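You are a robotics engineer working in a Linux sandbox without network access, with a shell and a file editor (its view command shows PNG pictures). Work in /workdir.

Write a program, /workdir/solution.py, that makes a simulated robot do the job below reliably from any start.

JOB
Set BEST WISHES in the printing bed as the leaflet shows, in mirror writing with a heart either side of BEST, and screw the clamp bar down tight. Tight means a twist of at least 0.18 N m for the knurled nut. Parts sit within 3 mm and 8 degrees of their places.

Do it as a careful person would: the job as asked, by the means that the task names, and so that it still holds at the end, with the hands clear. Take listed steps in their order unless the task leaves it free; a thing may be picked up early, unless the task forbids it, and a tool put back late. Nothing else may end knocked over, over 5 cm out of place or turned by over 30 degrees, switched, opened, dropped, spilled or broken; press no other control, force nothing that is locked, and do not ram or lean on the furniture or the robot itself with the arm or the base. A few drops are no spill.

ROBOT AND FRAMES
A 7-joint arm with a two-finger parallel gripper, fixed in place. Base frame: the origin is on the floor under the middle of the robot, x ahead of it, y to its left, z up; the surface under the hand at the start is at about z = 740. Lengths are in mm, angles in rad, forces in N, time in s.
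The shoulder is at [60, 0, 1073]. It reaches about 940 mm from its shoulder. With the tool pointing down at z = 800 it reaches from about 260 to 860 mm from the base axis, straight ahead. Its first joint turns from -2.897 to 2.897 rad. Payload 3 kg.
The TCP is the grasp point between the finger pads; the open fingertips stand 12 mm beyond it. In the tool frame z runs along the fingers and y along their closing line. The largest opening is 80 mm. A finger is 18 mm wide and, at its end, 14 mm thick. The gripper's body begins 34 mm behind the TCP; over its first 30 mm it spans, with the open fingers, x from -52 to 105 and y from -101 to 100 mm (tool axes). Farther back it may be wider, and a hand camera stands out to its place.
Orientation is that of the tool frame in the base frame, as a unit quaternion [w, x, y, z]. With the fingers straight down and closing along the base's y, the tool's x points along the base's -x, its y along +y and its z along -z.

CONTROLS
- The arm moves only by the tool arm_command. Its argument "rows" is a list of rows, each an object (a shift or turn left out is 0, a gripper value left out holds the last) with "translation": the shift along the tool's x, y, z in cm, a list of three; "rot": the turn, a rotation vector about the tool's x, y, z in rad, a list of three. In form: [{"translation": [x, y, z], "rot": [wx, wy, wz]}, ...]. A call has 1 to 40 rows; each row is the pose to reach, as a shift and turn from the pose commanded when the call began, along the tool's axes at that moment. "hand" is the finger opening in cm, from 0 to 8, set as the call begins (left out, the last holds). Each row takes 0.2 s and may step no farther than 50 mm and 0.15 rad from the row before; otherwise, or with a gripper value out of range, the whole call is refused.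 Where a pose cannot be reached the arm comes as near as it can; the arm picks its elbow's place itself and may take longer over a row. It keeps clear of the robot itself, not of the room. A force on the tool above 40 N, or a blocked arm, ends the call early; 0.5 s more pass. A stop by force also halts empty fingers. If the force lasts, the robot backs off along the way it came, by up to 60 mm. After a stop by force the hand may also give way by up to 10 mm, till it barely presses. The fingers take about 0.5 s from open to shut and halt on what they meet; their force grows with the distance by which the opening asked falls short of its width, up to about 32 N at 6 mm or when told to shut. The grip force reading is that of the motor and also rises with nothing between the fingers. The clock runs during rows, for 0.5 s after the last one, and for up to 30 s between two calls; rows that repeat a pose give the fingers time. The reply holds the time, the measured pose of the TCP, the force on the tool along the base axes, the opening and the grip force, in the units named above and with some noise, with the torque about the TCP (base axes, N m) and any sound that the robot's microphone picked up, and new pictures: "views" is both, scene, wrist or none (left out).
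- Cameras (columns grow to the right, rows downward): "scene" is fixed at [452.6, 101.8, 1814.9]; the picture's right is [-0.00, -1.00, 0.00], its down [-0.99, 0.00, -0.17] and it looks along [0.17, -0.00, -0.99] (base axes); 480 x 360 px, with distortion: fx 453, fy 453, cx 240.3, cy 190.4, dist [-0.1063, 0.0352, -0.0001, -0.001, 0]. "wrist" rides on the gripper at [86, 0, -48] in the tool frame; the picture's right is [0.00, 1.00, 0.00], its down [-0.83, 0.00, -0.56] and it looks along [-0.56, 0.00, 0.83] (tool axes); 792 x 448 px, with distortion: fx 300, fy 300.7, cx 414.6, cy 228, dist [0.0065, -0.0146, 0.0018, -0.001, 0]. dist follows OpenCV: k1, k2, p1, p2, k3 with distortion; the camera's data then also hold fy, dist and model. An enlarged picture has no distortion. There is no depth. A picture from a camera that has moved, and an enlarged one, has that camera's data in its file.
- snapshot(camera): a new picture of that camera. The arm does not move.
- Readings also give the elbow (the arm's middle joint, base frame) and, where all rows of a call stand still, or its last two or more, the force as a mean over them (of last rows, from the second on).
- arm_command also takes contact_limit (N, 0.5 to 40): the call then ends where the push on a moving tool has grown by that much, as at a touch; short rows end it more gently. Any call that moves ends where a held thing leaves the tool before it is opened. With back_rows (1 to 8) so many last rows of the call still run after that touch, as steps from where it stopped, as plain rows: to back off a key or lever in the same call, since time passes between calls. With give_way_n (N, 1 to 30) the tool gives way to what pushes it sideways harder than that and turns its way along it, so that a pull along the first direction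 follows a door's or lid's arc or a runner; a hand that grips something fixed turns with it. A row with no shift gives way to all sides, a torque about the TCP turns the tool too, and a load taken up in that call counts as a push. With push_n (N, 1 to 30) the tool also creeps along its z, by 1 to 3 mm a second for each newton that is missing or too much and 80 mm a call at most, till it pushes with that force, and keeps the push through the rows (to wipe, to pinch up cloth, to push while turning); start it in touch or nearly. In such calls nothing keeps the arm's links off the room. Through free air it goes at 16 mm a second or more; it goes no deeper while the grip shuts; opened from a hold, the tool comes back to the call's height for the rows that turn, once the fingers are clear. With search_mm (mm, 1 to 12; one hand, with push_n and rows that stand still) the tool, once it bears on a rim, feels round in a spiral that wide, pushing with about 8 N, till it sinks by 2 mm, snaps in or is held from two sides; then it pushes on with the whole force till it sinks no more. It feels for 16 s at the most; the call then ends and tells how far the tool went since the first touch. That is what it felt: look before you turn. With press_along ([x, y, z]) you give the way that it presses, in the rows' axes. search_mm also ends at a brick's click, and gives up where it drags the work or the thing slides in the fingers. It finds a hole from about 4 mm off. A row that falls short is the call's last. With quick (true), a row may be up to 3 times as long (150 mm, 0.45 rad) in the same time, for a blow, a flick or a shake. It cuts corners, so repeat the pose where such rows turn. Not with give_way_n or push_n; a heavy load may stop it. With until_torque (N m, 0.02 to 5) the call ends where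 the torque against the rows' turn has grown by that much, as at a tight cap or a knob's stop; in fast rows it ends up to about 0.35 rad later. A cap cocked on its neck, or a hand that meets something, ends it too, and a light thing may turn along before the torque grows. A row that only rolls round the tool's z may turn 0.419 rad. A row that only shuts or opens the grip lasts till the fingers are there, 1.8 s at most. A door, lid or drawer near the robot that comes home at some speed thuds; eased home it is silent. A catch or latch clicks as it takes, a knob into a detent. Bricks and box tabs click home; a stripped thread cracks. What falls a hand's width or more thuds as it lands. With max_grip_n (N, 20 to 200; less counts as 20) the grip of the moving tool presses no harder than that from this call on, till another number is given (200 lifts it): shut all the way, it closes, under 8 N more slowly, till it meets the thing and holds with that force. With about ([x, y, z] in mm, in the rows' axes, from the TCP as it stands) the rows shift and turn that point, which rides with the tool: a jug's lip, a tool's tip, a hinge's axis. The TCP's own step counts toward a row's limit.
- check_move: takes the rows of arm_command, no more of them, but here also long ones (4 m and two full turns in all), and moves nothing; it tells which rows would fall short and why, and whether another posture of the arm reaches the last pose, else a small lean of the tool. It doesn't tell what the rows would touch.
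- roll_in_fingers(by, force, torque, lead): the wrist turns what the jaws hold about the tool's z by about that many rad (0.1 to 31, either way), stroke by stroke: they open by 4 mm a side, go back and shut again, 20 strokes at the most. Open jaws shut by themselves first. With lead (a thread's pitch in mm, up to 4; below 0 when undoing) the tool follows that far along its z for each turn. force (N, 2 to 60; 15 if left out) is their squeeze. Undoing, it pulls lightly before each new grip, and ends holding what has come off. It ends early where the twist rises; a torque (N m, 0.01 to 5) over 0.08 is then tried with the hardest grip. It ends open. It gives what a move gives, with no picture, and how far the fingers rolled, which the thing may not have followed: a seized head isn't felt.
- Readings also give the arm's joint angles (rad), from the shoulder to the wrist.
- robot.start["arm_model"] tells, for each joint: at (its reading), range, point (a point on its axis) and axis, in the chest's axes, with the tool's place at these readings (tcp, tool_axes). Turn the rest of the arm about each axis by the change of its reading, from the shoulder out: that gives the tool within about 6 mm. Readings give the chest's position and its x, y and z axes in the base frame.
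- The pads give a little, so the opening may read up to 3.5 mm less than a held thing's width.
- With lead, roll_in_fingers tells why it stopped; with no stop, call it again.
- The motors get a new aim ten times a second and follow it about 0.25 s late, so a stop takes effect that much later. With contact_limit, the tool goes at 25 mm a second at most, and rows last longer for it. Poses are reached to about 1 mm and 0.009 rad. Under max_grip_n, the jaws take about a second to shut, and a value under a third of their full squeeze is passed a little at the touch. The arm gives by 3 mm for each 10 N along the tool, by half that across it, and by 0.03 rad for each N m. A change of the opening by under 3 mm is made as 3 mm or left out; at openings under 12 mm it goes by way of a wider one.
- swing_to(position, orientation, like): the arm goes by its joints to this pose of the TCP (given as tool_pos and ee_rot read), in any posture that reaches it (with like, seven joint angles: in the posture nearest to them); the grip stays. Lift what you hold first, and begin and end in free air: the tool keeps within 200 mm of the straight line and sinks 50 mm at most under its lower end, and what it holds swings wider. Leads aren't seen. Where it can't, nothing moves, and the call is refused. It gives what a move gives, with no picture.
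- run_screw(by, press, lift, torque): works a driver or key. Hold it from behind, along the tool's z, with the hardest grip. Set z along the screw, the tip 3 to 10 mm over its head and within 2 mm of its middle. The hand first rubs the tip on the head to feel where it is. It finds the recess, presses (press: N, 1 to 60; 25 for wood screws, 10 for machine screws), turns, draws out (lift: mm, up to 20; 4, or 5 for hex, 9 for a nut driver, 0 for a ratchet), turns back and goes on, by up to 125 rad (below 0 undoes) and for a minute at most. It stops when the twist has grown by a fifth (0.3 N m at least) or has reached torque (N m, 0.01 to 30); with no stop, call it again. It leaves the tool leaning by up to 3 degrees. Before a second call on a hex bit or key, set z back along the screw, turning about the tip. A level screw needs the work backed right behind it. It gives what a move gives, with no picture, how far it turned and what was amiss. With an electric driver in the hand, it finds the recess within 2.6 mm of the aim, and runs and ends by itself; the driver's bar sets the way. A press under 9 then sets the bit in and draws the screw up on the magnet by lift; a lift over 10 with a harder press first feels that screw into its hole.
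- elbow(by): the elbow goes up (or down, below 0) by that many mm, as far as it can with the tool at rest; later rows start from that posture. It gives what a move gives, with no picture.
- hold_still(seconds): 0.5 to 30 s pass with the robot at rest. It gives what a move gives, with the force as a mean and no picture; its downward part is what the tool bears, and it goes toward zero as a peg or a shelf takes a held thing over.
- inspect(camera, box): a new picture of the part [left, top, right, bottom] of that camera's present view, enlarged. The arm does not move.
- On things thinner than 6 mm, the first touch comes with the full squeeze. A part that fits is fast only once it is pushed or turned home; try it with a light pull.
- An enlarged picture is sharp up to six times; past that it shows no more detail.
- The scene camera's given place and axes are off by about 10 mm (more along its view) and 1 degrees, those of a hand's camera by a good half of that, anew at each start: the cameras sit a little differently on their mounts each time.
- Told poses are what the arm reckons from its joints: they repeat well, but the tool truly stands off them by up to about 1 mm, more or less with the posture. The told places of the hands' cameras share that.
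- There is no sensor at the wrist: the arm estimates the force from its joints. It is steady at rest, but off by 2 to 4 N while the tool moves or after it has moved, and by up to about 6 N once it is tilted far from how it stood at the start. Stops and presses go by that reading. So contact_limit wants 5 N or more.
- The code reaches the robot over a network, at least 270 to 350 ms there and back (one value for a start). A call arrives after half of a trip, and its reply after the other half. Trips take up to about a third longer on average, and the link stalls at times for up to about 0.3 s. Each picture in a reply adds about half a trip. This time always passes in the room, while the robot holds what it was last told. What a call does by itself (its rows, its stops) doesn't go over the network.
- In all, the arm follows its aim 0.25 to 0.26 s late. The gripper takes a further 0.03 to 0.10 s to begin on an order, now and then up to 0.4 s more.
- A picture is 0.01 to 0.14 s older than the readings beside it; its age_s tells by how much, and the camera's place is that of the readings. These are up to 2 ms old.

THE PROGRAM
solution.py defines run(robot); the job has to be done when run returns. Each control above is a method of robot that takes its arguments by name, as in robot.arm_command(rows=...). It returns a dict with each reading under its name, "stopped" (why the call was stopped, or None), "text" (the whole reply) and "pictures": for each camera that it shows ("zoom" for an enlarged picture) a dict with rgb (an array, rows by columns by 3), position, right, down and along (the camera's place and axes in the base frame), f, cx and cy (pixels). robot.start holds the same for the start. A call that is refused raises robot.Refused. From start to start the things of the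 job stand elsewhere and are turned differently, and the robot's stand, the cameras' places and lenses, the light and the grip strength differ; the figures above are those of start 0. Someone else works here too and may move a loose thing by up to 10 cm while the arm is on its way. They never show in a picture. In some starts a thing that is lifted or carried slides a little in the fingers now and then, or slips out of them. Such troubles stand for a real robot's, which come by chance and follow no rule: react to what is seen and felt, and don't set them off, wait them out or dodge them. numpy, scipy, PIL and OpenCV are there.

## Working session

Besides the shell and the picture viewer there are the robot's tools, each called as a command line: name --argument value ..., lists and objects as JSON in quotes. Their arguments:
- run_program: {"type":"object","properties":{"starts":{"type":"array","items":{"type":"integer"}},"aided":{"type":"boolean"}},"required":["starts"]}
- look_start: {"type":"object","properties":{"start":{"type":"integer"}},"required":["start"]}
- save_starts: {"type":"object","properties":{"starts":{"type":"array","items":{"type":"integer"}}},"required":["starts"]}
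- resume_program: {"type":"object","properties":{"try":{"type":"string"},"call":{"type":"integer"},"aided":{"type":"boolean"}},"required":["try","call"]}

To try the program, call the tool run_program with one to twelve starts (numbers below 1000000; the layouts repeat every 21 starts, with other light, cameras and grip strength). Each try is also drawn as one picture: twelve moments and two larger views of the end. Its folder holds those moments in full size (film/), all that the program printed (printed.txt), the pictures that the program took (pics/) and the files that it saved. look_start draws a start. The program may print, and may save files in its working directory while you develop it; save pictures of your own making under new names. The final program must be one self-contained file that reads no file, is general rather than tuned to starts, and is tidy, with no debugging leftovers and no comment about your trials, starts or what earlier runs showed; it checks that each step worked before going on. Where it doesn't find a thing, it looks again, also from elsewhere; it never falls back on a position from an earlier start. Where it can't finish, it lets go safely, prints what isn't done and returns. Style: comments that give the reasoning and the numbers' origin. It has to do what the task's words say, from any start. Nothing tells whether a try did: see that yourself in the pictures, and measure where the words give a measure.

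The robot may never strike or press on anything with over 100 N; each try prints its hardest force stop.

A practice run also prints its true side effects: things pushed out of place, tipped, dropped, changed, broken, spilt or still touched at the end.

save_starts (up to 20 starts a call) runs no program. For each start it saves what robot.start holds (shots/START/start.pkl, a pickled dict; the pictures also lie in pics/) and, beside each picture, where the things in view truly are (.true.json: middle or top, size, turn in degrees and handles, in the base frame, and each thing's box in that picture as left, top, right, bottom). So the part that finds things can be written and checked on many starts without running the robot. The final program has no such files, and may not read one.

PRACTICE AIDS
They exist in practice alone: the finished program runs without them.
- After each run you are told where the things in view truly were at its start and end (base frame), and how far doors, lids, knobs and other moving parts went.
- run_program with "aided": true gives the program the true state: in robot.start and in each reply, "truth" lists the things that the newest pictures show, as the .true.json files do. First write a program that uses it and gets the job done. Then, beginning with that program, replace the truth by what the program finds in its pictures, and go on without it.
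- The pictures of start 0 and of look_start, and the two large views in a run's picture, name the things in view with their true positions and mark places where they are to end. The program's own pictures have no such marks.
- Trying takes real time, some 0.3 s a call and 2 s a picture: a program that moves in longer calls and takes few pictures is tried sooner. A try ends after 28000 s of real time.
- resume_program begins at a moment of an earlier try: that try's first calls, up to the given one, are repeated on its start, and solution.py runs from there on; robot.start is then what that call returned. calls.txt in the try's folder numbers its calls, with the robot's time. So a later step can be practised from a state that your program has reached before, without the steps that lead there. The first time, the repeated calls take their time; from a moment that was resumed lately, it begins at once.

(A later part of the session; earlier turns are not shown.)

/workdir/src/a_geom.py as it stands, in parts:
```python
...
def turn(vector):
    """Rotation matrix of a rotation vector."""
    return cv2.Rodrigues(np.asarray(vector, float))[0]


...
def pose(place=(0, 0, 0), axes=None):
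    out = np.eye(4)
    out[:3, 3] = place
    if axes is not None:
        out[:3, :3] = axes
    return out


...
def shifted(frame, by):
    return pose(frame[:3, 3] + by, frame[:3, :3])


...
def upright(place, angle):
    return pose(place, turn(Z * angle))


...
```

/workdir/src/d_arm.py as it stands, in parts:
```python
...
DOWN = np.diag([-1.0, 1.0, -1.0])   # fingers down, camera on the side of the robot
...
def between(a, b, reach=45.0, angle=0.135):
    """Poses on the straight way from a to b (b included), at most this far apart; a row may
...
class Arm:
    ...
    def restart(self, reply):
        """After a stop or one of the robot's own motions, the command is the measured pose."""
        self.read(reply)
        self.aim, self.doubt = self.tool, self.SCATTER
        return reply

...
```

resume_program --try "014_start1" --call 280 --aided true

```text
start 1: the program ran to its end; ended at 859 s after 27 calls; force stops 0; side effects: type nut is still touched; picture: runs/016_start1/film.png
truly, at the start (base frame, mm): printing bed middle [701.0, 47.0, 763.0], turned -89.0 degrees; heart block middle [690.0, -132.0, 764.0], turned -121.0 degrees; letter b block middle [644.0, 309.0, 764.0], turned -90.0 degrees; letter e block middle [725.0, 282.0, 764.0], turned 70.0 degrees; letter s block middle [511.0, -166.0, 764.0], turned 72.0 degrees; letter t block middle [765.0, -252.0, 764.0], turned -171.0 degrees; heart block middle [666.0, 236.0, 764.0], turned -171.0 degrees; letter w block middle [568.0, -232.0, 764.0], turned 136.0 degrees; letter i block middle [625.0, 416.0, 764.0], turned 159.0 degrees; letter s block middle [744.0, -107.0, 764.0], turned 23.0 degrees; letter h block middle [664.0, -202.0, 764.0], turned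 24.0 degrees; letter e block middle [785.0, 187.0, 764.0], turned -164.0 degrees; letter s block middle [585.0, 125.0, 764.0], turned -47.0 degrees; clamp bar middle [498.0, 209.0, 756.0], turned 85.0 degrees; knurled nut middle [677.0, 405.0, 755.0], turned -148.0 degrees; knurled nut middle [808.0, -190.0, 755.0], turned -63.0 degrees
truly, at the end (base frame, mm): printing bed middle [700.0, 47.0, 763.0], turned -90.0 degrees; heart block middle [732.0, 96.0, 772.0], turned -90.0 degrees; letter b block middle [732.0, 18.0, 772.0], turned -90.0 degrees; letter e block middle [733.0, 37.0, 772.0], turned -90.0 degrees; letter s block middle [733.0, 57.0, 772.0], turned -90.0 degrees; letter t block middle [732.0, 76.0, 772.0], turned -90.0 degrees; heart block middle [732.0, -1.0, 772.0], turned -90.0 degrees; letter w block middle [668.0, -1.0, 772.0], turned -89.0 degrees; letter i block middle [667.0, 17.0, 772.0], turned 90.0 degrees; letter s block middle [667.0, 95.0, 772.0], turned -90.0 degrees; letter h block middle [667.0, 56.0, 772.0], turned 90.0 degrees; letter e block middle [667.0, 76.0, 772.0], turned -90.0 degrees; letter s block middle [667.0, 38.0, 772.0], turned -90.0 degrees; clamp bar middle [700.0, 47.0, 774.0], turned 90.0 degrees; knurled nut middle [700.0, -42.0, 777.0], turned 64.0 degrees; knurled nut middle [699.0, 136.0, 778.0], turned 170.0 degrees
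[([700.0, 47.0, 763.0], -90.0), ([699.0, 136.0, 779.0], -122.0)]
open 836.7 [698.8, 136.5, 785.9] [-0.4, -0.6, 0.8] [0.08, -0.01, 0.01] 39.7 0.0 None 0.471 [([700.0, 47.0, 763.0], -90.0), ([699.0, 136.0, 779.0], -122.0)]
roll free 838.1 [698.6, 136.7, 785.7] [1.0, -0.6, 1.3] [0.08, 0.19, 0.01] 39.7 0.0 None 0.126 [([700.0, 47.0, 763.0], -90.0), ([699.0, 136.0, 779.0], -122.0)]
roll free 839.5 [698.6, 136.4, 785.6] [2.3, -0.3, 0.7] [0.12, 0.29, -0.09] 39.7 0.1 None 0.218 [([700.0, 47.0, 763.0], -90.0), ([699.0, 136.0, 779.0], -122.0)]
shut 841.6 [698.6, 136.5, 785.6] [1.9, -0.6, 0.6] [0.08, 0.24, -0.11] 25.0 38.1 None 0.216 [([700.0, 47.0, 763.0], -90.0), ([699.0, 136.0, 779.0], -122.0)]
t 843.4 [698.6, 136.5, 785.6] [1.8, 0.5, 0.6] [0.0, 0.24, -0.02] 25.0 38.4 None 0.255 [([700.0, 47.0, 763.0], -90.0), ([699.0, 136.0, 779.0], -124.0)]
t 845.3 [698.6, 136.5, 785.6] [1.6, 0.4, 0.9] [-0.1, 0.19, 0.03] 25.0 38.2 None 0.298 [([700.0, 47.0, 763.0], -90.0), ([699.0, 136.0, 779.0], -127.0)]
t 847.1 [698.6, 136.6, 785.6] [2.8, 1.3, 1.4] [-0.08, 0.37, -0.01] 25.0 37.5 None 0.342 [([700.0, 47.0, 763.0], -90.0), ([699.0, 136.0, 779.0], -130.0)]
t 849.0 [698.6, 136.6, 785.6] [0.5, -0.2, 1.9] [0.14, 0.27, -0.04] 25.0 37.8 None 0.384 [([700.0, 47.0, 763.0], -90.0), ([699.0, 136.0, 778.0], -133.0)]
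t 850.8 [698.6, 136.6, 785.6] [1.5, 0.2, 0.3] [-0.01, 0.22, -0.08] 25.0 38.4 None 0.426 [([700.0, 47.0, 763.0], -90.0), ([699.0, 136.0, 778.0], -136.0)]
t 852.6 [698.6, 136.6, 785.6] [2.3, -0.4, 0.6] [0.08, 0.23, 0.02] 25.0 38.3 None 0.469 [([700.0, 47.0, 763.0], -90.0), ([699.0, 136.0, 778.0], -139.0)]
t 854.5 [698.6, 136.7, 785.6] [-0.2, 1.0, 1.0] [0.0, -0.13, -0.04] 25.0 38.3 None 0.728 [([700.0, 47.0, 763.0], -90.0), ([699.0, 136.0, 778.0], -156.0)]
t 856.3 [698.8, 136.8, 785.5] [1.9, 0.5, 0.3] [-0.03, 0.12, 0.1] 25.0 38.0 None 0.99 [([700.0, 47.0, 763.0], -90.0), ([699.0, 136.0, 778.0], -173.0)]
t 858.2 [698.9, 136.9, 785.5] [1.2, 0.0, 1.1] [0.01, 0.05, 0.06] 25.0 38.2 None 1.251 [([700.0, 47.0, 763.0], -90.0), ([699.0, 136.0, 778.0], 170.0)]
```

```bash
cd /workdir && cat > solution.py <<'E'
import numpy as np
def nut(robot):
    r=robot.snapshot(camera="wrist")
    return [(t['centre'][2],t['yaw']) for t in r['truth'] if 'nut' in t['name'] or 'bed' in t['name']][::2]
def run(robot):
    def show(tag,r):
        m=[robot.hold_still(seconds=0.5)['moment'][2] for _ in range(3)]
        print(tag,r['force'],r['moment'],m,r['finger_gap'],r['gripper_force'],r['stopped'],r['joint angles'][6],nut(robot))
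    show('open',robot.arm_command(rows=[{'rot':[0,0,-0.4*k]} for k in range(1,8)],hand=4))
    show('shut',robot.arm_command(rows=[{}]*3,hand=0))
    for k in range(16):
        show('t',robot.arm_command(rows=[{'rot':[0,0,0.3 if k<2 else 0.1 if k<12 else 0.3]}]*2))
    show('back',robot.arm_command(rows=[{'rot':[0,0,-0.1]}]*2))
    show('back',robot.arm_command(rows=[{'rot':[0,0,-0.1]}]*2))
    show('back',robot.arm_command(rows=[{'rot':[0,0,-0.1]}]*2))
    show('open',robot.arm_command(rows=[{}]*3,hand=4))
E
tail -2 runs/016_start1/calls.txt
```

```text
306 858.2 s arm_command
307 858.5 s snapshot
```

resume_program --try "016_start1" --call 307 --aided true

```text
start 1: the program ran to its end; ended at 982 s after 110 calls; force stops 0; side effects: none; picture: runs/017_start1/film.png
truly, at the start (base frame, mm): printing bed middle [701.0, 47.0, 763.0], turned -89.0 degrees; heart block middle [690.0, -132.0, 764.0], turned -121.0 degrees; letter b block middle [644.0, 309.0, 764.0], turned -90.0 degrees; letter e block middle [725.0, 282.0, 764.0], turned 70.0 degrees; letter s block middle [511.0, -166.0, 764.0], turned 72.0 degrees; letter t block middle [765.0, -252.0, 764.0], turned -171.0 degrees; heart block middle [666.0, 236.0, 764.0], turned -171.0 degrees; letter w block middle [568.0, -232.0, 764.0], turned 136.0 degrees; letter i block middle [625.0, 416.0, 764.0], turned 159.0 degrees; letter s block middle [744.0, -107.0, 764.0], turned 23.0 degrees; letter h block middle [664.0, -202.0, 764.0], turned 24.0 degrees; letter e block middle [785.0, 187.0, 764.0], turned -164.0 degrees; letter s block middle [585.0, 125.0, 764.0], turned -47.0 degrees; clamp bar middle [498.0, 209.0, 756.0], turned 85.0 degrees; knurled nut middle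 [677.0, 405.0, 755.0], turned -148.0 degrees; knurled nut middle [808.0, -190.0, 755.0], turned -63.0 degrees
truly, at the end (base frame, mm): printing bed middle [699.0, 47.0, 763.0], turned -90.0 degrees; heart block middle [731.0, 96.0, 772.0], turned -89.0 degrees; letter b block middle [732.0, 18.0, 772.0], turned -90.0 degrees; letter e block middle [732.0, 37.0, 772.0], turned -90.0 degrees; letter s block middle [732.0, 57.0, 772.0], turned -90.0 degrees; letter t block middle [731.0, 76.0, 772.0], turned -90.0 degrees; heart block middle [732.0, -1.0, 772.0], turned -90.0 degrees; letter w block middle [668.0, -1.0, 772.0], turned -90.0 degrees; letter i block middle [668.0, 18.0, 772.0], turned 90.0 degrees; letter s block middle [667.0, 95.0, 772.0], turned -90.0 degrees; letter h block middle [667.0, 56.0, 772.0], turned 90.0 degrees; letter e block middle [667.0, 76.0, 772.0], turned -90.0 degrees; letter s block middle [667.0, 38.0, 772.0], turned -90.0 degrees; clamp bar middle [700.0, 47.0, 774.0], turned 90.0 degrees; knurled nut middle [700.0, -42.0, 777.0], turned 64.0 degrees; knurled nut middle [699.0, 136.0, 778.0], turned 22.0 degrees
open [0.2, 0.7, 0.5] [-0.03, 0.0, -0.15] [-0.12, -0.13, -0.12] 40.0 0.0 None -1.178 [(763.0, -90.0), (778.0, 170.0)]
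shut [2.1, 1.3, 0.1] [0.05, 0.03, -0.09] [-0.04, -0.01, -0.02] 24.6 37.7 None -1.171 [(763.0, -90.0), (778.0, 170.0)]
t [-0.4, -0.3, 1.7] [0.1, 0.05, -0.03] [-0.09, -0.08, -0.1] 24.6 37.9 None -0.913 [(763.0, -90.0), (778.0, 152.0)]
t [0.9, 0.6, 1.3] [-0.01, 0.17, 0.03] [-0.05, 0.0, -0.08] 24.6 38.7 None -0.653 [(763.0, -90.0), (778.0, 135.0)]
t [1.3, -0.2, 0.1] [-0.08, 0.23, 0.08] [0.02, 0.04, 0.03] 24.6 37.8 None -0.567 [(763.0, -90.0), (778.0, 130.0)]
t [1.4, 1.4, 0.3] [0.06, 0.25, 0.04] [-0.02, -0.06, -0.05] 24.6 38.2 None -0.482 [(763.0, -90.0), (778.0, 124.0)]
t [1.2, -1.1, 0.4] [0.1, 0.29, 0.04] [-0.02, -0.03, -0.02] 24.6 38.1 None -0.394 [(763.0, -90.0), (778.0, 118.0)]
t [0.1, -0.2, 0.9] [0.08, -0.04, 0.06] [-0.02, -0.01, 0.03] 24.6 38.4 None -0.307 [(763.0, -90.0), (778.0, 112.0)]
t [0.4, 0.0, 0.5] [0.02, 0.02, 0.04] [-0.04, -0.04, -0.04] 24.6 38.0 None -0.218 [(763.0, -90.0), (778.0, 106.0)]
t [1.0, -1.4, 1.5] [0.1, 0.07, 0.06] [-0.01, 0.01, 0.0] 24.6 37.6 None -0.138 [(763.0, -90.0), (778.0, 101.0)]
t [-0.4, -1.0, 1.2] [0.02, -0.03, 0.16] [0.1, 0.1, 0.1] 24.6 38.0 None -0.052 [(763.0, -90.0), (778.0, 95.0)]
t [-0.5, -1.6, 1.5] [0.06, 0.0, 0.08] [0.03, 0.04, 0.04] 24.6 38.5 None 0.035 [(763.0, -90.0), (778.0, 89.0)]
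t [-0.4, -0.5, 2.5] [0.13, 0.2, -0.01] [-0.1, -0.09, -0.09] 24.6 38.2 None 0.12 [(763.0, -90.0), (778.0, 84.0)]
t [1.5, -0.1, 2.2] [0.1, 0.15, 0.17] [0.04, 0.06, 0.04] 24.6 37.8 None 0.206 [(763.0, -90.0), (778.0, 78.0)]
t [2.2, -0.6, 0.9] [0.06, 0.3, 0.02] [-0.06, -0.07, -0.05] 24.6 38.6 None 0.468 [(763.0, -90.0), (778.0, 61.0)]
t [0.3, 0.0, 1.2] [0.18, 0.17, 0.06] [0.01, 0.07, 0.04] 24.6 37.8 None 0.728 [(763.0, -90.0), (778.0, 43.0)]
t [-0.6, -0.5, 1.0] [0.0, 0.2, 0.05] [-0.03, -0.04, -0.05] 24.6 37.7 None 0.988 [(763.0, -90.0), (778.0, 26.0)]
t [1.1, -0.2, 0.4] [-0.08, 0.0, 0.17] [0.09, 0.05, 0.03] 24.6 37.9 None 1.248 [(763.0, -90.0), (778.0, 10.0)]
back [1.5, -1.1, 0.4] [0.0, 0.24, -0.24] [-0.13, -0.13, -0.08] 24.6 38.0 None 1.176 [(763.0, -90.0), (778.0, 11.0)]
back [2.1, -0.2, 0.8] [-0.04, 0.22, -0.37] [-0.28, -0.27, -0.28] 24.6 38.1 None 1.084 [(763.0, -90.0), (778.0, 16.0)]
back [1.6, -0.3, 1.1] [0.07, 0.18, -0.24] [-0.18, -0.18, -0.15] 24.6 38.1 None 0.998 [(763.0, -90.0), (778.0, 21.0)]
open [1.6, -0.3, 1.2] [0.02, 0.25, -0.07] [-0.08, -0.08, -0.08] 39.6 0.0 None 0.991 [(763.0, -90.0), (778.0, 22.0)]
```

```bash
cd /workdir && cat > solution.py <<'E'
import numpy as np
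def nut(robot):
    r=robot.snapshot(camera="wrist")
    return [(t['centre'][2],t['yaw']) for t in r['truth'] if 'nut' in t['name'] or 'bed' in t['name']][::2]
def run(robot):
    def show(tag,r):
        m=robot.hold_still(seconds=0.5)['moment'][2]
        print(tag,r['moment'][2],m,r['stopped'],r['joint angles'][6],nut(robot))
    show('open',robot.arm_command(rows=[{'rot':[0,0,-0.4*k]} for k in range(1,8)],hand=4))
    show('open',robot.arm_command(rows=[{'rot':[0,0,-0.4*k]} for k in range(1,5)],hand=4))
    for k in range(4):
        show('free',robot.arm_command(rows=[{'rot':[0,0,0.05]}]*2))
    show('shut',robot.arm_command(rows=[{}]*3,hand=0))
    for k in range(28):
        r=robot.arm_command(rows=[{'rot':[0,0,0.3 if k<5 else 0.1]}]*2)
        show('t',r)
        if r['moment'][2]>0.6: break
    show('open',robot.arm_command(rows=[{}]*3,hand=4))
E
tail -1 runs/017_start1/calls.txt
```

```text
417 981.7 s snapshot
```

resume_program --try "017_start1" --call 417 --aided true

```text
start 1: the program ran to its end; ended at 1091 s after 108 calls; force stops 0; side effects: none; picture: runs/018_start1/film.png
truly, at the start (base frame, mm): printing bed middle [701.0, 47.0, 763.0], turned -89.0 degrees; heart block middle [690.0, -132.0, 764.0], turned -121.0 degrees; letter b block middle [644.0, 309.0, 764.0], turned -90.0 degrees; letter e block middle [725.0, 282.0, 764.0], turned 70.0 degrees; letter s block middle [511.0, -166.0, 764.0], turned 72.0 degrees; letter t block middle [765.0, -252.0, 764.0], turned -171.0 degrees; heart block middle [666.0, 236.0, 764.0], turned -171.0 degrees; letter w block middle [568.0, -232.0, 764.0], turned 136.0 degrees; letter i block middle [625.0, 416.0, 764.0], turned 159.0 degrees; letter s block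 middle [744.0, -107.0, 764.0], turned 23.0 degrees; letter h block middle [664.0, -202.0, 764.0], turned 24.0 degrees; letter e block middle [785.0, 187.0, 764.0], turned -164.0 degrees; letter s block middle [585.0, 125.0, 764.0], turned -47.0 degrees; clamp bar middle [498.0, 209.0, 756.0], turned 85.0 degrees; knurled nut middle [677.0, 405.0, 755.0], turned -148.0 degrees; knurled nut middle [808.0, -190.0, 755.0], turned -63.0 degrees
truly, at the end (base frame, mm): printing bed middle [699.0, 47.0, 763.0], turned -90.0 degrees; heart block middle [731.0, 96.0, 772.0], turned -90.0 degrees; letter b block middle [732.0, 18.0, 772.0], turned -90.0 degrees; letter e block middle [732.0, 37.0, 772.0], turned -90.0 degrees; letter s block middle [732.0, 57.0, 772.0], turned -90.0 degrees; letter t block middle [731.0, 76.0, 772.0], turned -90.0 degrees; heart block middle [732.0, -1.0, 772.0], turned -90.0 degrees; letter w block middle [668.0, -1.0, 772.0], turned -90.0 degrees; letter i block middle [668.0, 18.0, 772.0], turned 90.0 degrees; letter s block middle [667.0, 95.0, 772.0], turned -90.0 degrees; letter h block middle [667.0, 56.0, 772.0], turned 90.0 degrees; letter e block middle [667.0, 76.0, 772.0], turned -90.0 degrees; letter s block middle [668.0, 38.0, 772.0], turned -90.0 degrees; clamp bar middle [700.0, 47.0, 774.0], turned 90.0 degrees; knurled nut middle [700.0, -42.0, 777.0], turned 64.0 degrees; knurled nut middle [699.0, 136.0, 778.0], turned -24.0 degrees
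open -0.13 -0.16 None -1.443 [(763.0, -90.0), (778.0, 22.0)]
open -0.17 -0.09 None -2.883 [(763.0, -90.0), (778.0, 22.0)]
free -0.12 -0.12 None -2.826 [(763.0, -90.0), (778.0, 22.0)]
free -0.09 -0.08 None -2.784 [(763.0, -90.0), (778.0, 22.0)]
free -0.19 -0.18 None -2.738 [(763.0, -90.0), (778.0, 22.0)]
free 0.01 0.0 None -2.695 [(763.0, -90.0), (778.0, 22.0)]
shut -0.13 -0.1 None -2.691 [(763.0, -90.0), (778.0, 22.0)]
t 0.13 0.03 None -2.428 [(763.0, -90.0), (778.0, 11.0)]
t 0.02 -0.05 None -2.159 [(763.0, -90.0), (778.0, -6.0)]
t 0.0 -0.14 None -1.885 [(763.0, -90.0), (778.0, -16.0)]
t -0.13 -0.1 None -1.618 [(763.0, -90.0), (778.0, -16.0)]
t 0.05 -0.06 None -1.363 [(763.0, -90.0), (778.0, -20.0)]
t 0.08 -0.06 None -1.267 [(763.0, -90.0), (778.0, -20.0)]
t -0.11 -0.12 None -1.18 [(763.0, -90.0), (778.0, -20.0)]
t -0.15 -0.13 None -1.091 [(763.0, -90.0), (778.0, -20.0)]
t 0.2 0.04 None -1.012 [(763.0, -90.0), (778.0, -20.0)]
t 0.02 0.1 None -0.922 [(763.0, -90.0), (778.0, -21.0)]
t -0.03 -0.12 None -0.833 [(763.0, -90.0), (778.0, -21.0)]
t -0.01 0.04 None -0.744 [(763.0, -90.0), (778.0, -21.0)]
t -0.18 -0.17 None -0.654 [(763.0, -90.0), (778.0, -21.0)]
t 0.12 0.12 None -0.576 [(763.0, -90.0), (778.0, -21.0)]
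t 0.27 -0.05 None -0.492 [(763.0, -90.0), (778.0, -22.0)]
t 0.07 -0.12 None -0.403 [(763.0, -90.0), (778.0, -22.0)]
t -0.05 -0.07 None -0.314 [(763.0, -90.0), (778.0, -22.0)]
t -0.08 -0.11 None -0.223 [(763.0, -90.0), (778.0, -22.0)]
t 0.01 0.02 None -0.143 [(763.0, -90.0), (778.0, -22.0)]
t 0.16 0.03 None -0.061 [(763.0, -90.0), (778.0, -22.0)]
t 0.04 -0.02 None 0.03 [(763.0, -90.0), (778.0, -23.0)]
t 0.13 0.08 None 0.115 [(763.0, -90.0), (778.0, -23.0)]
t -0.1 -0.16 None 0.204 [(763.0, -90.0), (778.0, -23.0)]
t 0.05 -0.07 None 0.297 [(763.0, -90.0), (778.0, -23.0)]
t 0.14 0.09 None 0.374 [(763.0, -90.0), (778.0, -23.0)]
t 0.24 0.2 None 0.463 [(763.0, -90.0), (778.0, -24.0)]
t -0.03 -0.08 None 0.55 [(763.0, -90.0), (778.0, -24.0)]
t -0.1 -0.19 None 0.641 [(763.0, -90.0), (778.0, -24.0)]
open -0.15 -0.15 None 0.642 [(763.0, -90.0), (778.0, -24.0)]
```

```bash
cd /workdir && cat src/a_geom.py src/d_arm.py > solution.py && cat >> solution.py <<'E'

def nut(robot):
    r=robot.snapshot(camera="wrist")
    return [(t['centre'][2],t['yaw']) for t in r['truth'] if 'nut' in t['name'] or 'bed' in t['name']]
def run(robot):
    r=robot.hold_still(seconds=0.5)
    class A(Arm):
        def __init__(s): s.robot=robot; s.restart(r)
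    arm=A()
    def show(tag,r): print(tag,r['moment'][2],(r['stopped'] or '')[:40],r['joint angles'][6],r['finger_gap'],nut(robot))
    def roll(a,step=0.4,**kw):
        n=math.ceil(abs(a)/step)
        return robot.arm_command(rows=[{'rot':[0,0,a*k/n]} for k in range(1,n+1)],**kw)
    up=shifted(arm.aim,Z*40); arm.run(between(arm.aim,up))
    g=pose((700.2,-42.0,825),up[:3,:3]); arm.run(between(arm.aim,g))
    roll(-2.0); arm.restart(roll(-1.8))
    for th in (0.1,0.15,0.2):
        show('free %.2f'%th,roll(1.2,until_torque=th)); arm.restart(roll(-1.2))
    g=pose((700.2,-42.0,784.6),arm.aim[:3,:3]); arm.run(between(arm.aim,g,10))
    show('shut',robot.arm_command(rows=[{}]*3,hand=0))
    for th in (0.15,0.2,0.25,0.3,0.35,0.4,0.5):
        show('t %.2f'%th,roll(0.7,step=0.2,until_torque=th))
    show('open',robot.arm_command(rows=[{}]*3,hand=4))
E
tail -1 runs/018_start1/calls.txt
```

```text
525 1091.0 s snapshot
```

resume_program --try "018_start1" --call 525 --aided true

```text
start 1: the program ran to its end; ended at 1128 s after 33 calls; force stops 0; side effects: none; picture: runs/019_start1/film.png
truly, at the start (base frame, mm): printing bed middle [701.0, 47.0, 763.0], turned -89.0 degrees; heart block middle [690.0, -132.0, 764.0], turned -121.0 degrees; letter b block middle [644.0, 309.0, 764.0], turned -90.0 degrees; letter e block middle [725.0, 282.0, 764.0], turned 70.0 degrees; letter s block middle [511.0, -166.0, 764.0], turned 72.0 degrees; letter t block middle [765.0, -252.0, 764.0], turned -171.0 degrees; heart block middle [666.0, 236.0, 764.0], turned -171.0 degrees; letter w block middle [568.0, -232.0, 764.0], turned 136.0 degrees; letter i block middle [625.0, 416.0, 764.0], turned 159.0 degrees; letter s block middle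 [744.0, -107.0, 764.0], turned 23.0 degrees; letter h block middle [664.0, -202.0, 764.0], turned 24.0 degrees; letter e block middle [785.0, 187.0, 764.0], turned -164.0 degrees; letter s block middle [585.0, 125.0, 764.0], turned -47.0 degrees; clamp bar middle [498.0, 209.0, 756.0], turned 85.0 degrees; knurled nut middle [677.0, 405.0, 755.0], turned -148.0 degrees; knurled nut middle [808.0, -190.0, 755.0], turned -63.0 degrees
truly, at the end (base frame, mm): printing bed middle [699.0, 47.0, 763.0], turned -90.0 degrees; heart block middle [731.0, 96.0, 772.0], turned -90.0 degrees; letter b block middle [732.0, 18.0, 772.0], turned -90.0 degrees; letter e block middle [732.0, 37.0, 772.0], turned -90.0 degrees; letter s block middle [732.0, 57.0, 772.0], turned -90.0 degrees; letter t block middle [731.0, 77.0, 772.0], turned -90.0 degrees; heart block middle [732.0, -1.0, 772.0], turned -90.0 degrees; letter w block middle [668.0, -1.0, 772.0], turned -90.0 degrees; letter i block middle [668.0, 18.0, 772.0], turned 90.0 degrees; letter s block middle [667.0, 95.0, 772.0], turned -90.0 degrees; letter h block middle [667.0, 56.0, 772.0], turned 90.0 degrees; letter e block middle [667.0, 76.0, 772.0], turned -90.0 degrees; letter s block middle [668.0, 38.0, 772.0], turned -90.0 degrees; clamp bar middle [700.0, 48.0, 774.0], turned 90.0 degrees; knurled nut middle [700.0, -42.0, 777.0], turned 64.0 degrees; knurled nut middle [699.0, 136.0, 778.0], turned -24.0 degrees
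free 0.10 -0.15  -1.948 40.1 [(763.0, -90.0), (777.0, 64.0)]
free 0.15 0.01  -1.943 40.1 [(763.0, -90.0), (777.0, 64.0)]
free 0.20 -0.14  -1.943 40.1 [(763.0, -90.0), (777.0, 64.0)]
shut -0.06  -2.993 25.0 [(763.0, -90.0), (777.0, 64.0)]
t 0.15 -0.07 stopped in row 2: the torque grew by the -2.981 25.1 [(763.0, -90.0), (777.0, 64.0)]
t 0.20 -0.16 stopped in row 2: the torque grew by the -2.974 25.1 [(763.0, -90.0), (777.0, 64.0)]
t 0.25 -0.2 stopped in row 2: the torque grew by the -2.962 25.1 [(763.0, -90.0), (777.0, 64.0)]
t 0.30 -0.21 stopped in row 4: the torque grew by the -2.665 24.6 [(763.0, -90.0), (777.0, 64.0), (778.0, -24.0)]
t 0.35 0.07 stopped in row 2: the torque grew by the -2.632 24.6 [(763.0, -90.0), (777.0, 64.0), (778.0, -24.0)]
t 0.40 -0.02 stopped in row 4: the torque grew by the -2.155 24.8 [(763.0, -90.0), (777.0, 64.0), (778.0, -24.0)]
t 0.50 0.01  -1.548 25.1 [(763.0, -90.0), (777.0, 64.0), (778.0, -24.0)]
open -0.09  -1.543 40.1 [(763.0, -90.0), (777.0, 64.0), (778.0, -24.0)]
```

```bash
cd /workdir && cat src/a_geom.py src/d_arm.py > solution.py && cat >> solution.py <<'E'

def nut(robot):
    r=robot.snapshot(camera="wrist")
    return [(t['name'][-3:],t['foot_top_z'],t['yaw'],t['tilt']) for t in r['truth'] if 'nut' in t['name'] and t['centre'][2]>770 or 'bar' in t['name']]
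def run(robot):
    r=robot.hold_still(seconds=0.5)
    class A(Arm):
        def __init__(s): s.robot=robot; s.restart(r)
    arm=A()
    def roll(a,step,lead,**kw):
        n=math.ceil(abs(a)/step)
        return arm.run([arm.aim@upright((0,0,lead*a*k/n/6.283),a*k/n) for k in range(1,n+1)],**kw)
    def screw():
        ths=[0.08,0.12,0.16,0.2,0.25,0.3,0.35,0.4,0.45]
        for k in range(22):
            if arm.joints[6]>1.2:
                arm.run([arm.aim],hand=3.5); roll(-3.3-arm.joints[6],0.41,0); arm.run([arm.aim],hand=0)
            q=arm.joints[6]
            s=roll(1.9-q,0.14,1 if ths[0]<0.1 else 0.3,until_torque=ths[0])
            print(ths[0],'%.2f'%(arm.joints[6]-q),bool(s),arm.reply['tool_pos'],arm.reply['force'][2],arm.gap,nut(robot))
            if s: ths.pop(0)
            if not ths or (not s and ths[0]>0.33): break
        arm.run([arm.aim],hand=3.5)
    def goto(p,reach=40,**kw):
        arm.run(between(arm.aim,pose(p,arm.aim[:3,:3]),reach),**kw)
    screw()
    goto((700,-42,850)); roll(-0.3-arm.joints[6],0.41,0); goto((807.8,-190,850)); goto((807.8,-190,762.5)); arm.run([arm.aim],hand=0)
    goto((807.8,-190,850)); goto((699.6,136.6,850)); goto((699.6,136.6,798)); goto((699.6,136.6,790.5),2,contact_limit=7)
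    print(arm.reply['tool_pos'])
    screw()
E
sed -n 259,261p runs/014_start1/calls.txt
```

```text
259 512.6 s arm_command
260 514.3 s arm_command
261 577.2 s roll_in_fingers
```

resume_program --try "014_start1" --call 260 --aided true

```text
start 1: the program ran to its end; ended at 852 s after 157 calls; force stops 0; side effects: none; picture: runs/020_start1/film.png
truly, at the start (base frame, mm): printing bed middle [701.0, 47.0, 763.0], turned -89.0 degrees; heart block middle [690.0, -132.0, 764.0], turned -121.0 degrees; letter b block middle [644.0, 309.0, 764.0], turned -90.0 degrees; letter e block middle [725.0, 282.0, 764.0], turned 70.0 degrees; letter s block middle [511.0, -166.0, 764.0], turned 72.0 degrees; letter t block middle [765.0, -252.0, 764.0], turned -171.0 degrees; heart block middle [666.0, 236.0, 764.0], turned -171.0 degrees; letter w block middle [568.0, -232.0, 764.0], turned 136.0 degrees; letter i block middle [625.0, 416.0, 764.0], turned 159.0 degrees; letter s block middle [744.0, -107.0, 764.0], turned 23.0 degrees; letter h block middle [664.0, -202.0, 764.0], turned 24.0 degrees; letter e block middle [785.0, 187.0, 764.0], turned -164.0 degrees; letter s block middle [585.0, 125.0, 764.0], turned -47.0 degrees; clamp bar middle [498.0, 209.0, 756.0], turned 85.0 degrees; knurled nut middle [677.0, 405.0, 755.0], turned -148.0 degrees; knurled nut middle [808.0, -190.0, 755.0], turned -63.0 degrees
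truly, at the end (base frame, mm): printing bed middle [701.0, 47.0, 763.0], turned -90.0 degrees; heart block middle [733.0, 96.0, 772.0], turned -90.0 degrees; letter b block middle [733.0, 18.0, 772.0], turned -89.0 degrees; letter e block middle [734.0, 37.0, 772.0], turned -89.0 degrees; letter s block middle [734.0, 56.0, 772.0], turned -89.0 degrees; letter t block middle [733.0, 76.0, 772.0], turned -90.0 degrees; heart block middle [733.0, -1.0, 772.0], turned -90.0 degrees; letter w block middle [669.0, -2.0, 772.0], turned -90.0 degrees; letter i block middle [669.0, 17.0, 772.0], turned 91.0 degrees; letter s block middle [668.0, 95.0, 772.0], turned -90.0 degrees; letter h block middle [668.0, 56.0, 772.0], turned 90.0 degrees; letter e block middle [668.0, 75.0, 772.0], turned -90.0 degrees; letter s block middle [668.0, 37.0, 772.0], turned -90.0 degrees; clamp bar middle [702.0, 47.0, 774.0], turned 90.0 degrees; knurled nut middle [701.0, -42.0, 777.0], turned 45.0 degrees; knurled nut middle [700.0, 136.0, 778.0], turned 60.0 degrees
3 24.8 [('bar', [765.0, 784.0], 90.0, 1), ('nut', [770.0, 784.0], 45.0, 0)]
[699.3, 136.5, 791.4]
0.08 0.74 True [699.6, 137.0, 791.3] 0.5 24.6 [('bar', [765.0, 784.0], 90.0, 1), ('nut', [770.0, 784.0], 45.0, 0), ('nut', [777.0, 791.0], -101.0, 0)]
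0.12 0.88 False [700.1, 136.8, 791.2] 0.2 24.6 [('bar', [765.0, 784.0], 90.0, 1), ('nut', [770.0, 784.0], 45.0, 0), ('nut', [776.0, 790.0], -157.0, 0)]
0.12 0.24 True [699.7, 136.8, 791.2] 0.3 25.0 [('bar', [765.0, 784.0], 90.0, 1), ('nut', [770.0, 784.0], 45.0, 0), ('nut', [776.0, 790.0], -173.0, 0)]
0.16 2.49 True [700.3, 136.5, 790.9] 1.4 24.9 [('bar', [765.0, 784.0], 90.0, 1), ('nut', [770.0, 784.0], 45.0, 0), ('nut', [776.0, 790.0], 24.0, 0)]
0.2 1.63 False [699.9, 136.1, 790.6] 1.1 24.9 [('bar', [765.0, 784.0], 90.0, 1), ('nut', [770.0, 784.0], 45.0, 0), ('nut', [776.0, 790.0], -82.0, 0)]
0.2 3.99 False [699.8, 135.8, 790.1] 1.1 24.6 [('bar', [765.0, 784.0], 90.0, 1), ('nut', [770.0, 784.0], 45.0, 0), ('nut', [775.0, 789.0], 20.0, 0)]
0.2 4.01 False [699.9, 136.4, 789.9] -2.6 24.6 [('bar', [765.0, 784.0], 90.0, 1), ('nut', [770.0, 784.0], 45.0, 0), ('nut', [774.0, 788.0], 115.0, 0)]
0.2 4.01 False [700.0, 136.1, 789.9] -3.4 24.6 [('bar', [765.0, 784.0], 90.0, 1), ('nut', [770.0, 784.0], 45.0, 0), ('nut', [773.0, 787.0], -150.0, 0)]
0.2 4.02 False [700.1, 136.4, 789.5] 1.8 25.0 [('bar', [765.0, 784.0], 90.0, 1), ('nut', [770.0, 784.0], 45.0, 0), ('nut', [773.0, 787.0], -54.0, 0)]
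0.2 2.89 True [699.9, 136.1, 789.5] 1.3 25.0 [('bar', [765.0, 784.0], 90.0, 1), ('nut', [770.0, 784.0], 45.0, 0), ('nut', [772.0, 786.0], 115.0, 0)]
0.25 1.50 False [700.0, 136.1, 789.2] 1.9 24.5 [('bar', [765.0, 784.0], 90.0, 0), ('nut', [770.0, 784.0], 45.0, 0), ('nut', [772.0, 786.0], 28.0, 0)]
0.25 3.00 True [699.9, 136.0, 789.2] 1.1 24.5 [('bar', [765.0, 784.0], 90.0, 0), ('nut', [770.0, 784.0], 45.0, 0), ('nut', [771.0, 785.0], -151.0, 0)]
0.3 1.18 True [700.0, 135.9, 789.1] 1.3 24.5 [('bar', [765.0, 783.0], 90.0, 0), ('nut', [770.0, 784.0], 45.0, 0), ('nut', [771.0, 785.0], 134.0, 0)]
0.35 0.13 True [700.0, 135.9, 788.9] 0.2 24.5 [('bar', [765.0, 783.0], 90.0, 0), ('nut', [770.0, 784.0], 45.0, 0), ('nut', [771.0, 785.0], 129.0, 0)]
0.4 0.21 True [700.1, 135.9, 788.9] 1.0 24.5 [('bar', [765.0, 783.0], 90.0, 0), ('nut', [770.0, 784.0], 45.0, 0), ('nut', [771.0, 785.0], 117.0, 0)]
0.45 0.89 True [700.0, 136.1, 788.7] 0.8 24.6 [('bar', [765.0, 783.0], 90.0, 0), ('nut', [770.0, 784.0], 45.0, 0), ('nut', [771.0, 785.0], 60.0, 0)]
```

```bash
cd /workdir && head -22 runs/020_start1/printed.txt | cut -c1-170
```

```text
0.08 0.10 True [700.9, -41.3, 791.2] 1.6 25.1 [('bar', [766.0, 783.0], 90.0, 0), ('nut', [777.0, 791.0], -157.0, 0)]
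0.12 0.22 True [700.9, -41.2, 791.2] 0.9 25.1 [('bar', [766.0, 783.0], 90.0, 0), ('nut', [777.0, 791.0], -171.0, 0)]
0.16 4.05 False [701.2, -41.8, 790.3] -4.0 25.1 [('bar', [766.0, 783.0], 90.0, 0), ('nut', [776.0, 790.0], -75.0, 0)]
0.16 0.24 True [700.9, -41.5, 791.1] 1.8 25.0 [('bar', [766.0, 783.0], 90.0, 0), ('nut', [776.0, 790.0], -91.0, 0)]
0.2 3.82 False [701.2, -41.4, 790.6] 2.5 25.0 [('bar', [766.0, 783.0], 90.0, 0), ('nut', [775.0, 789.0], 20.0, 0)]
0.2 4.04 False [701.1, -41.6, 790.8] 1.3 24.6 [('bar', [766.0, 783.0], 90.0, 0), ('nut', [774.0, 788.0], 119.0, 0)]
0.2 4.06 False [701.0, -41.4, 789.8] 1.6 24.5 [('bar', [766.0, 783.0], 90.0, 0), ('nut', [774.0, 788.0], -147.0, 0)]
0.2 4.06 False [700.6, -41.7, 790.2] 0.3 24.6 [('bar', [766.0, 783.0], 90.0, 0), ('nut', [773.0, 787.0], -55.0, 0)]
0.2 4.02 False [700.7, -41.6, 789.7] 0.7 24.8 [('bar', [766.0, 783.0], 90.0, 0), ('nut', [772.0, 786.0], 39.0, 0)]
0.2 4.05 False [701.0, -41.7, 789.0] -1.2 25.0 [('bar', [766.0, 783.0], 90.0, 0), ('nut', [771.0, 785.0], 133.0, 0)]
0.2 0.33 True [701.5, -42.2, 790.3] 2.3 25.0 [('bar', [766.0, 783.0], 90.0, 0), ('nut', [771.0, 785.0], 112.0, 0)]
0.25 3.76 False [701.3, -41.3, 789.4] 2.5 25.0 [('bar', [766.0, 784.0], 90.0, 0), ('nut', [771.0, 785.0], -134.0, 0)]
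0.25 1.94 True [700.1, -42.3, 790.4] 0.6 24.8 [('bar', [765.0, 785.0], 90.0, 1), ('nut', [770.0, 784.0], 98.0, 0)]
0.3 0.63 True [700.4, -41.8, 790.6] 1.4 24.2 [('bar', [765.0, 784.0], 90.0, 1), ('nut', [770.0, 784.0], 67.0, 0)]
0.35 0.28 True [700.8, -41.8, 790.3] 2.0 24.4 [('bar', [765.0, 784.0], 90.0, 1), ('nut', [770.0, 784.0], 52.0, 0)]
0.4 0.52 True [700.8, -41.5, 790.4] 1.2 24.4 [('bar', [765.0, 784.0], 90.0, 1), ('nut', [770.0, 784.0], 50.0, 0)]
0.45 1.12 False [701.4, -41.9, 791.0] 2.3 24.8 [('bar', [765.0, 784.0], 90.0, 1), ('nut', [770.0, 784.0], 45.0, 0)]
[699.3, 136.5, 791.4]
0.08 0.74 True [699.6, 137.0, 791.3] 0.5 24.6 [('bar', [765.0, 784.0], 90.0, 1), ('nut', [770.0, 784.0], 45.0, 0), ('nut', [777.0, 791.0], -101.0, 0)]
0.12 0.88 False [700.1, 136.8, 791.2] 0.2 24.6 [('bar', [765.0, 784.0], 90.0, 1), ('nut', [770.0, 784.0], 45.0, 0), ('nut', [776.0, 790.0], -157.0, 0)]
0.12 0.24 True [699.7, 136.8, 791.2] 0.3 25.0 [('bar', [765.0, 784.0], 90.0, 1), ('nut', [770.0, 784.0], 45.0, 0), ('nut', [776.0, 790.0], -173.0, 0)]
0.16 2.49 True [700.3, 136.5, 790.9] 1.4 24.9 [('bar', [765.0, 784.0], 90.0, 1), ('nut', [770.0, 784.0], 45.0, 0), ('nut', [776.0, 790.0], 24.0, 0)]
```

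```bash
cd /workdir && cat src/a_geom.py src/d_arm.py > solution.py && cat >> solution.py <<'E'

def bed(robot):
    r=robot.snapshot(camera="scene")
    return [(t['centre'],t['yaw']) for t in r['truth'] if 'bed' in t['name']]
def run(robot):
    r=robot.hold_still(seconds=0.5)
    class A(Arm):
        def __init__(s): s.robot=robot; s.restart(r)
    arm=A()
    def goto(g,reach=40,**kw):
        return arm.run(between(arm.aim,g,reach),**kw)
    goto(shifted(arm.aim,50*Z)); 
    g=pose((701.5,47,835),turn(Z*math.pi/2)@DOWN); goto(g,hand=1.6)
    g=shifted(g,-49*Z); goto(g,8,contact_limit=8); print(arm.reply['tool_pos'])
    print('open',robot.hold_still(seconds=2)['mean force'])
    arm.run([arm.aim],hand=0)
    for k in range(8):
        goto(shifted(g,Y*(10 if k%2 else -10)),2); print(k,arm.reply['force'],bed(robot) if k<2 else '')
    goto(g,2)
    goto(shifted(g,Z*12),2); print('up',robot.hold_still(seconds=2)['mean force'],bed(robot))
    for k in range(6):
        goto(shifted(g,12*Z+Y*(10 if k%2 else -10)),2); print(k,arm.reply['force'])
    goto(g,2); arm.run([arm.aim],hand=1.6); goto(shifted(g,50*Z))
    print('free',robot.hold_still(seconds=2)['mean force'])
E
tail -1 runs/020_start1/calls.txt
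```

```text
417 851.8 s arm_command
```

resume_program --try "020_start1" --call 417 --aided true

```text
start 1: the program ran to its end; ended at 883 s after 30 calls; force stops 1, the hardest at 45 N; side effects: none; picture: runs/021_start1/film.png
truly, at the start (base frame, mm): printing bed middle [701.0, 47.0, 763.0], turned -89.0 degrees; heart block middle [690.0, -132.0, 764.0], turned -121.0 degrees; letter b block middle [644.0, 309.0, 764.0], turned -90.0 degrees; letter e block middle [725.0, 282.0, 764.0], turned 70.0 degrees; letter s block middle [511.0, -166.0, 764.0], turned 72.0 degrees; letter t block middle [765.0, -252.0, 764.0], turned -171.0 degrees; heart block middle [666.0, 236.0, 764.0], turned -171.0 degrees; letter w block middle [568.0, -232.0, 764.0], turned 136.0 degrees; letter i block middle [625.0, 416.0, 764.0], turned 159.0 degrees; letter s block middle [744.0, -107.0, 764.0], turned 23.0 degrees; letter h block middle [664.0, -202.0, 764.0], turned 24.0 degrees; letter e block middle [785.0, 187.0, 764.0], turned -164.0 degrees; letter s block middle [585.0, 125.0, 764.0], turned -47.0 degrees; clamp bar middle [498.0, 209.0, 756.0], turned 85.0 degrees; knurled nut middle [677.0, 405.0, 755.0], turned -148.0 degrees; knurled nut middle [808.0, -190.0, 755.0], turned -63.0 degrees
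truly, at the end (base frame, mm): printing bed middle [699.0, 46.0, 763.0], turned -89.0 degrees; heart block middle [731.0, 95.0, 772.0], turned -89.0 degrees; letter b block middle [733.0, 17.0, 772.0], turned -90.0 degrees; letter e block middle [733.0, 36.0, 772.0], turned -89.0 degrees; letter s block middle [732.0, 56.0, 772.0], turned -89.0 degrees; letter t block middle [731.0, 75.0, 772.0], turned -89.0 degrees; heart block middle [733.0, -2.0, 772.0], turned -89.0 degrees; letter w block middle [668.0, -3.0, 772.0], turned -88.0 degrees; letter i block middle [668.0, 16.0, 772.0], turned 93.0 degrees; letter s block middle [666.0, 93.0, 772.0], turned -89.0 degrees; letter h block middle [666.0, 54.0, 772.0], turned 91.0 degrees; letter e block middle [666.0, 74.0, 772.0], turned -89.0 degrees; letter s block middle [667.0, 36.0, 772.0], turned -89.0 degrees; clamp bar middle [700.0, 46.0, 775.0], turned 91.0 degrees; knurled nut middle [701.0, -43.0, 777.0], turned 46.0 degrees; knurled nut middle [808.0, -209.0, 761.0], turned -8.0 degrees
[698.1, 133.6, 840.7]
open [-0.09, -0.47, 0.98]
0 [-0.1, -0.3, 1.0] [([699.0, 46.0, 763.0], -89.0)]
1 [-0.2, -0.4, 0.9] [([699.0, 46.0, 763.0], -89.0)]
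2 [-0.2, -0.5, 1.1] 
3 [-0.2, -0.5, 1.1] 
4 [-0.1, -0.5, 0.9] 
5 [-0.2, -0.5, 0.9] 
6 [-0.2, -0.3, 0.9] 
7 [0.1, -0.3, 0.9] 
up [-0.09, -0.5, 0.89] [([699.0, 46.0, 763.0], -89.0)]
0 [-0.1, -0.4, 1.0]
1 [0.0, -0.3, 1.0]
2 [-0.2, -0.5, 1.1]
3 [0.1, -0.5, 1.0]
4 [-0.2, -0.6, 1.0]
5 [-0.1, -0.6, 1.0]
free [-0.07, -0.54, 0.88]
```

```bash
cd /workdir && sed -i 's/pose((701.5,47,835),turn(Z\*math.pi\/2)@DOWN)/pose((700,47,835),turn(-Z*math.pi\/2)@DOWN)/' solution.py && grep -n "835" solution.py
```

```text
369:    g=pose((700,47,835),turn(-Z*math.pi/2)@DOWN); goto(g,hand=1.6)
```

resume_program --try "018_start1" --call 525 --aided true

```text
start 1: the program ran to its end; ended at 1151 s after 30 calls; force stops 0; side effects: none; picture: runs/022_start1/film.png
truly, at the start (base frame, mm): printing bed middle [701.0, 47.0, 763.0], turned -89.0 degrees; heart block middle [690.0, -132.0, 764.0], turned -121.0 degrees; letter b block middle [644.0, 309.0, 764.0], turned -90.0 degrees; letter e block middle [725.0, 282.0, 764.0], turned 70.0 degrees; letter s block middle [511.0, -166.0, 764.0], turned 72.0 degrees; letter t block middle [765.0, -252.0, 764.0], turned -171.0 degrees; heart block middle [666.0, 236.0, 764.0], turned -171.0 degrees; letter w block middle [568.0, -232.0, 764.0], turned 136.0 degrees; letter i block middle [625.0, 416.0, 764.0], turned 159.0 degrees; letter s block middle [744.0, -107.0, 764.0], turned 23.0 degrees; letter h block middle [664.0, -202.0, 764.0], turned 24.0 degrees; letter e block middle [785.0, 187.0, 764.0], turned -164.0 degrees; letter s block middle [585.0, 125.0, 764.0], turned -47.0 degrees; clamp bar middle [498.0, 209.0, 756.0], turned 85.0 degrees; knurled nut middle [677.0, 405.0, 755.0], turned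 -148.0 degrees; knurled nut middle [808.0, -190.0, 755.0], turned -63.0 degrees
truly, at the end (base frame, mm): printing bed middle [701.0, 48.0, 763.0], turned -90.0 degrees; heart block middle [733.0, 97.0, 772.0], turned -90.0 degrees; letter b block middle [733.0, 19.0, 772.0], turned -90.0 degrees; letter e block middle [733.0, 38.0, 772.0], turned -90.0 degrees; letter s block middle [733.0, 58.0, 772.0], turned -90.0 degrees; letter t block middle [733.0, 77.0, 772.0], turned -90.0 degrees; heart block middle [733.0, 0.0, 772.0], turned -90.0 degrees; letter w block middle [669.0, 0.0, 772.0], turned -90.0 degrees; letter i block middle [669.0, 19.0, 772.0], turned 90.0 degrees; letter s block middle [669.0, 97.0, 772.0], turned -90.0 degrees; letter h block middle [669.0, 58.0, 772.0], turned 90.0 degrees; letter e block middle [669.0, 77.0, 772.0], turned -90.0 degrees; letter s block middle [669.0, 39.0, 772.0], turned -90.0 degrees; clamp bar middle [702.0, 48.0, 774.0], turned 90.0 degrees; knurled nut middle [701.0, -41.0, 777.0], turned 64.0 degrees; knurled nut middle [701.0, 137.0, 778.0], turned -25.0 degrees
[700.0, 47.0, 785.8]
open [1.92, -0.77, 0.38]
0 [0.4, 11.3, -0.5] [([699.0, 43.0, 763.0], -90.0)]
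1 [-0.6, -12.8, 1.3] [([699.0, 48.0, 763.0], -90.0)]
2 [0.0, 7.2, 0.6] 
3 [-2.1, -9.0, 1.2] 
4 [-0.2, 10.4, 0.2] 
5 [-3.3, -5.8, 1.3] 
6 [-1.2, 12.2, 0.8] 
7 [-0.9, -5.8, 1.5] 
up [0.57, -0.46, -17.59] [([699.0, 51.0, 775.0], -90.0)]
0 [1.1, 0.2, -16.2]
1 [1.1, -1.0, -15.8]
2 [0.2, -0.7, -16.9]
3 [0.3, -1.7, -17.5]
4 [1.2, -1.0, -16.3]
5 [-0.1, -0.9, -18.0]
free [0.81, -0.3, 1.14]
```

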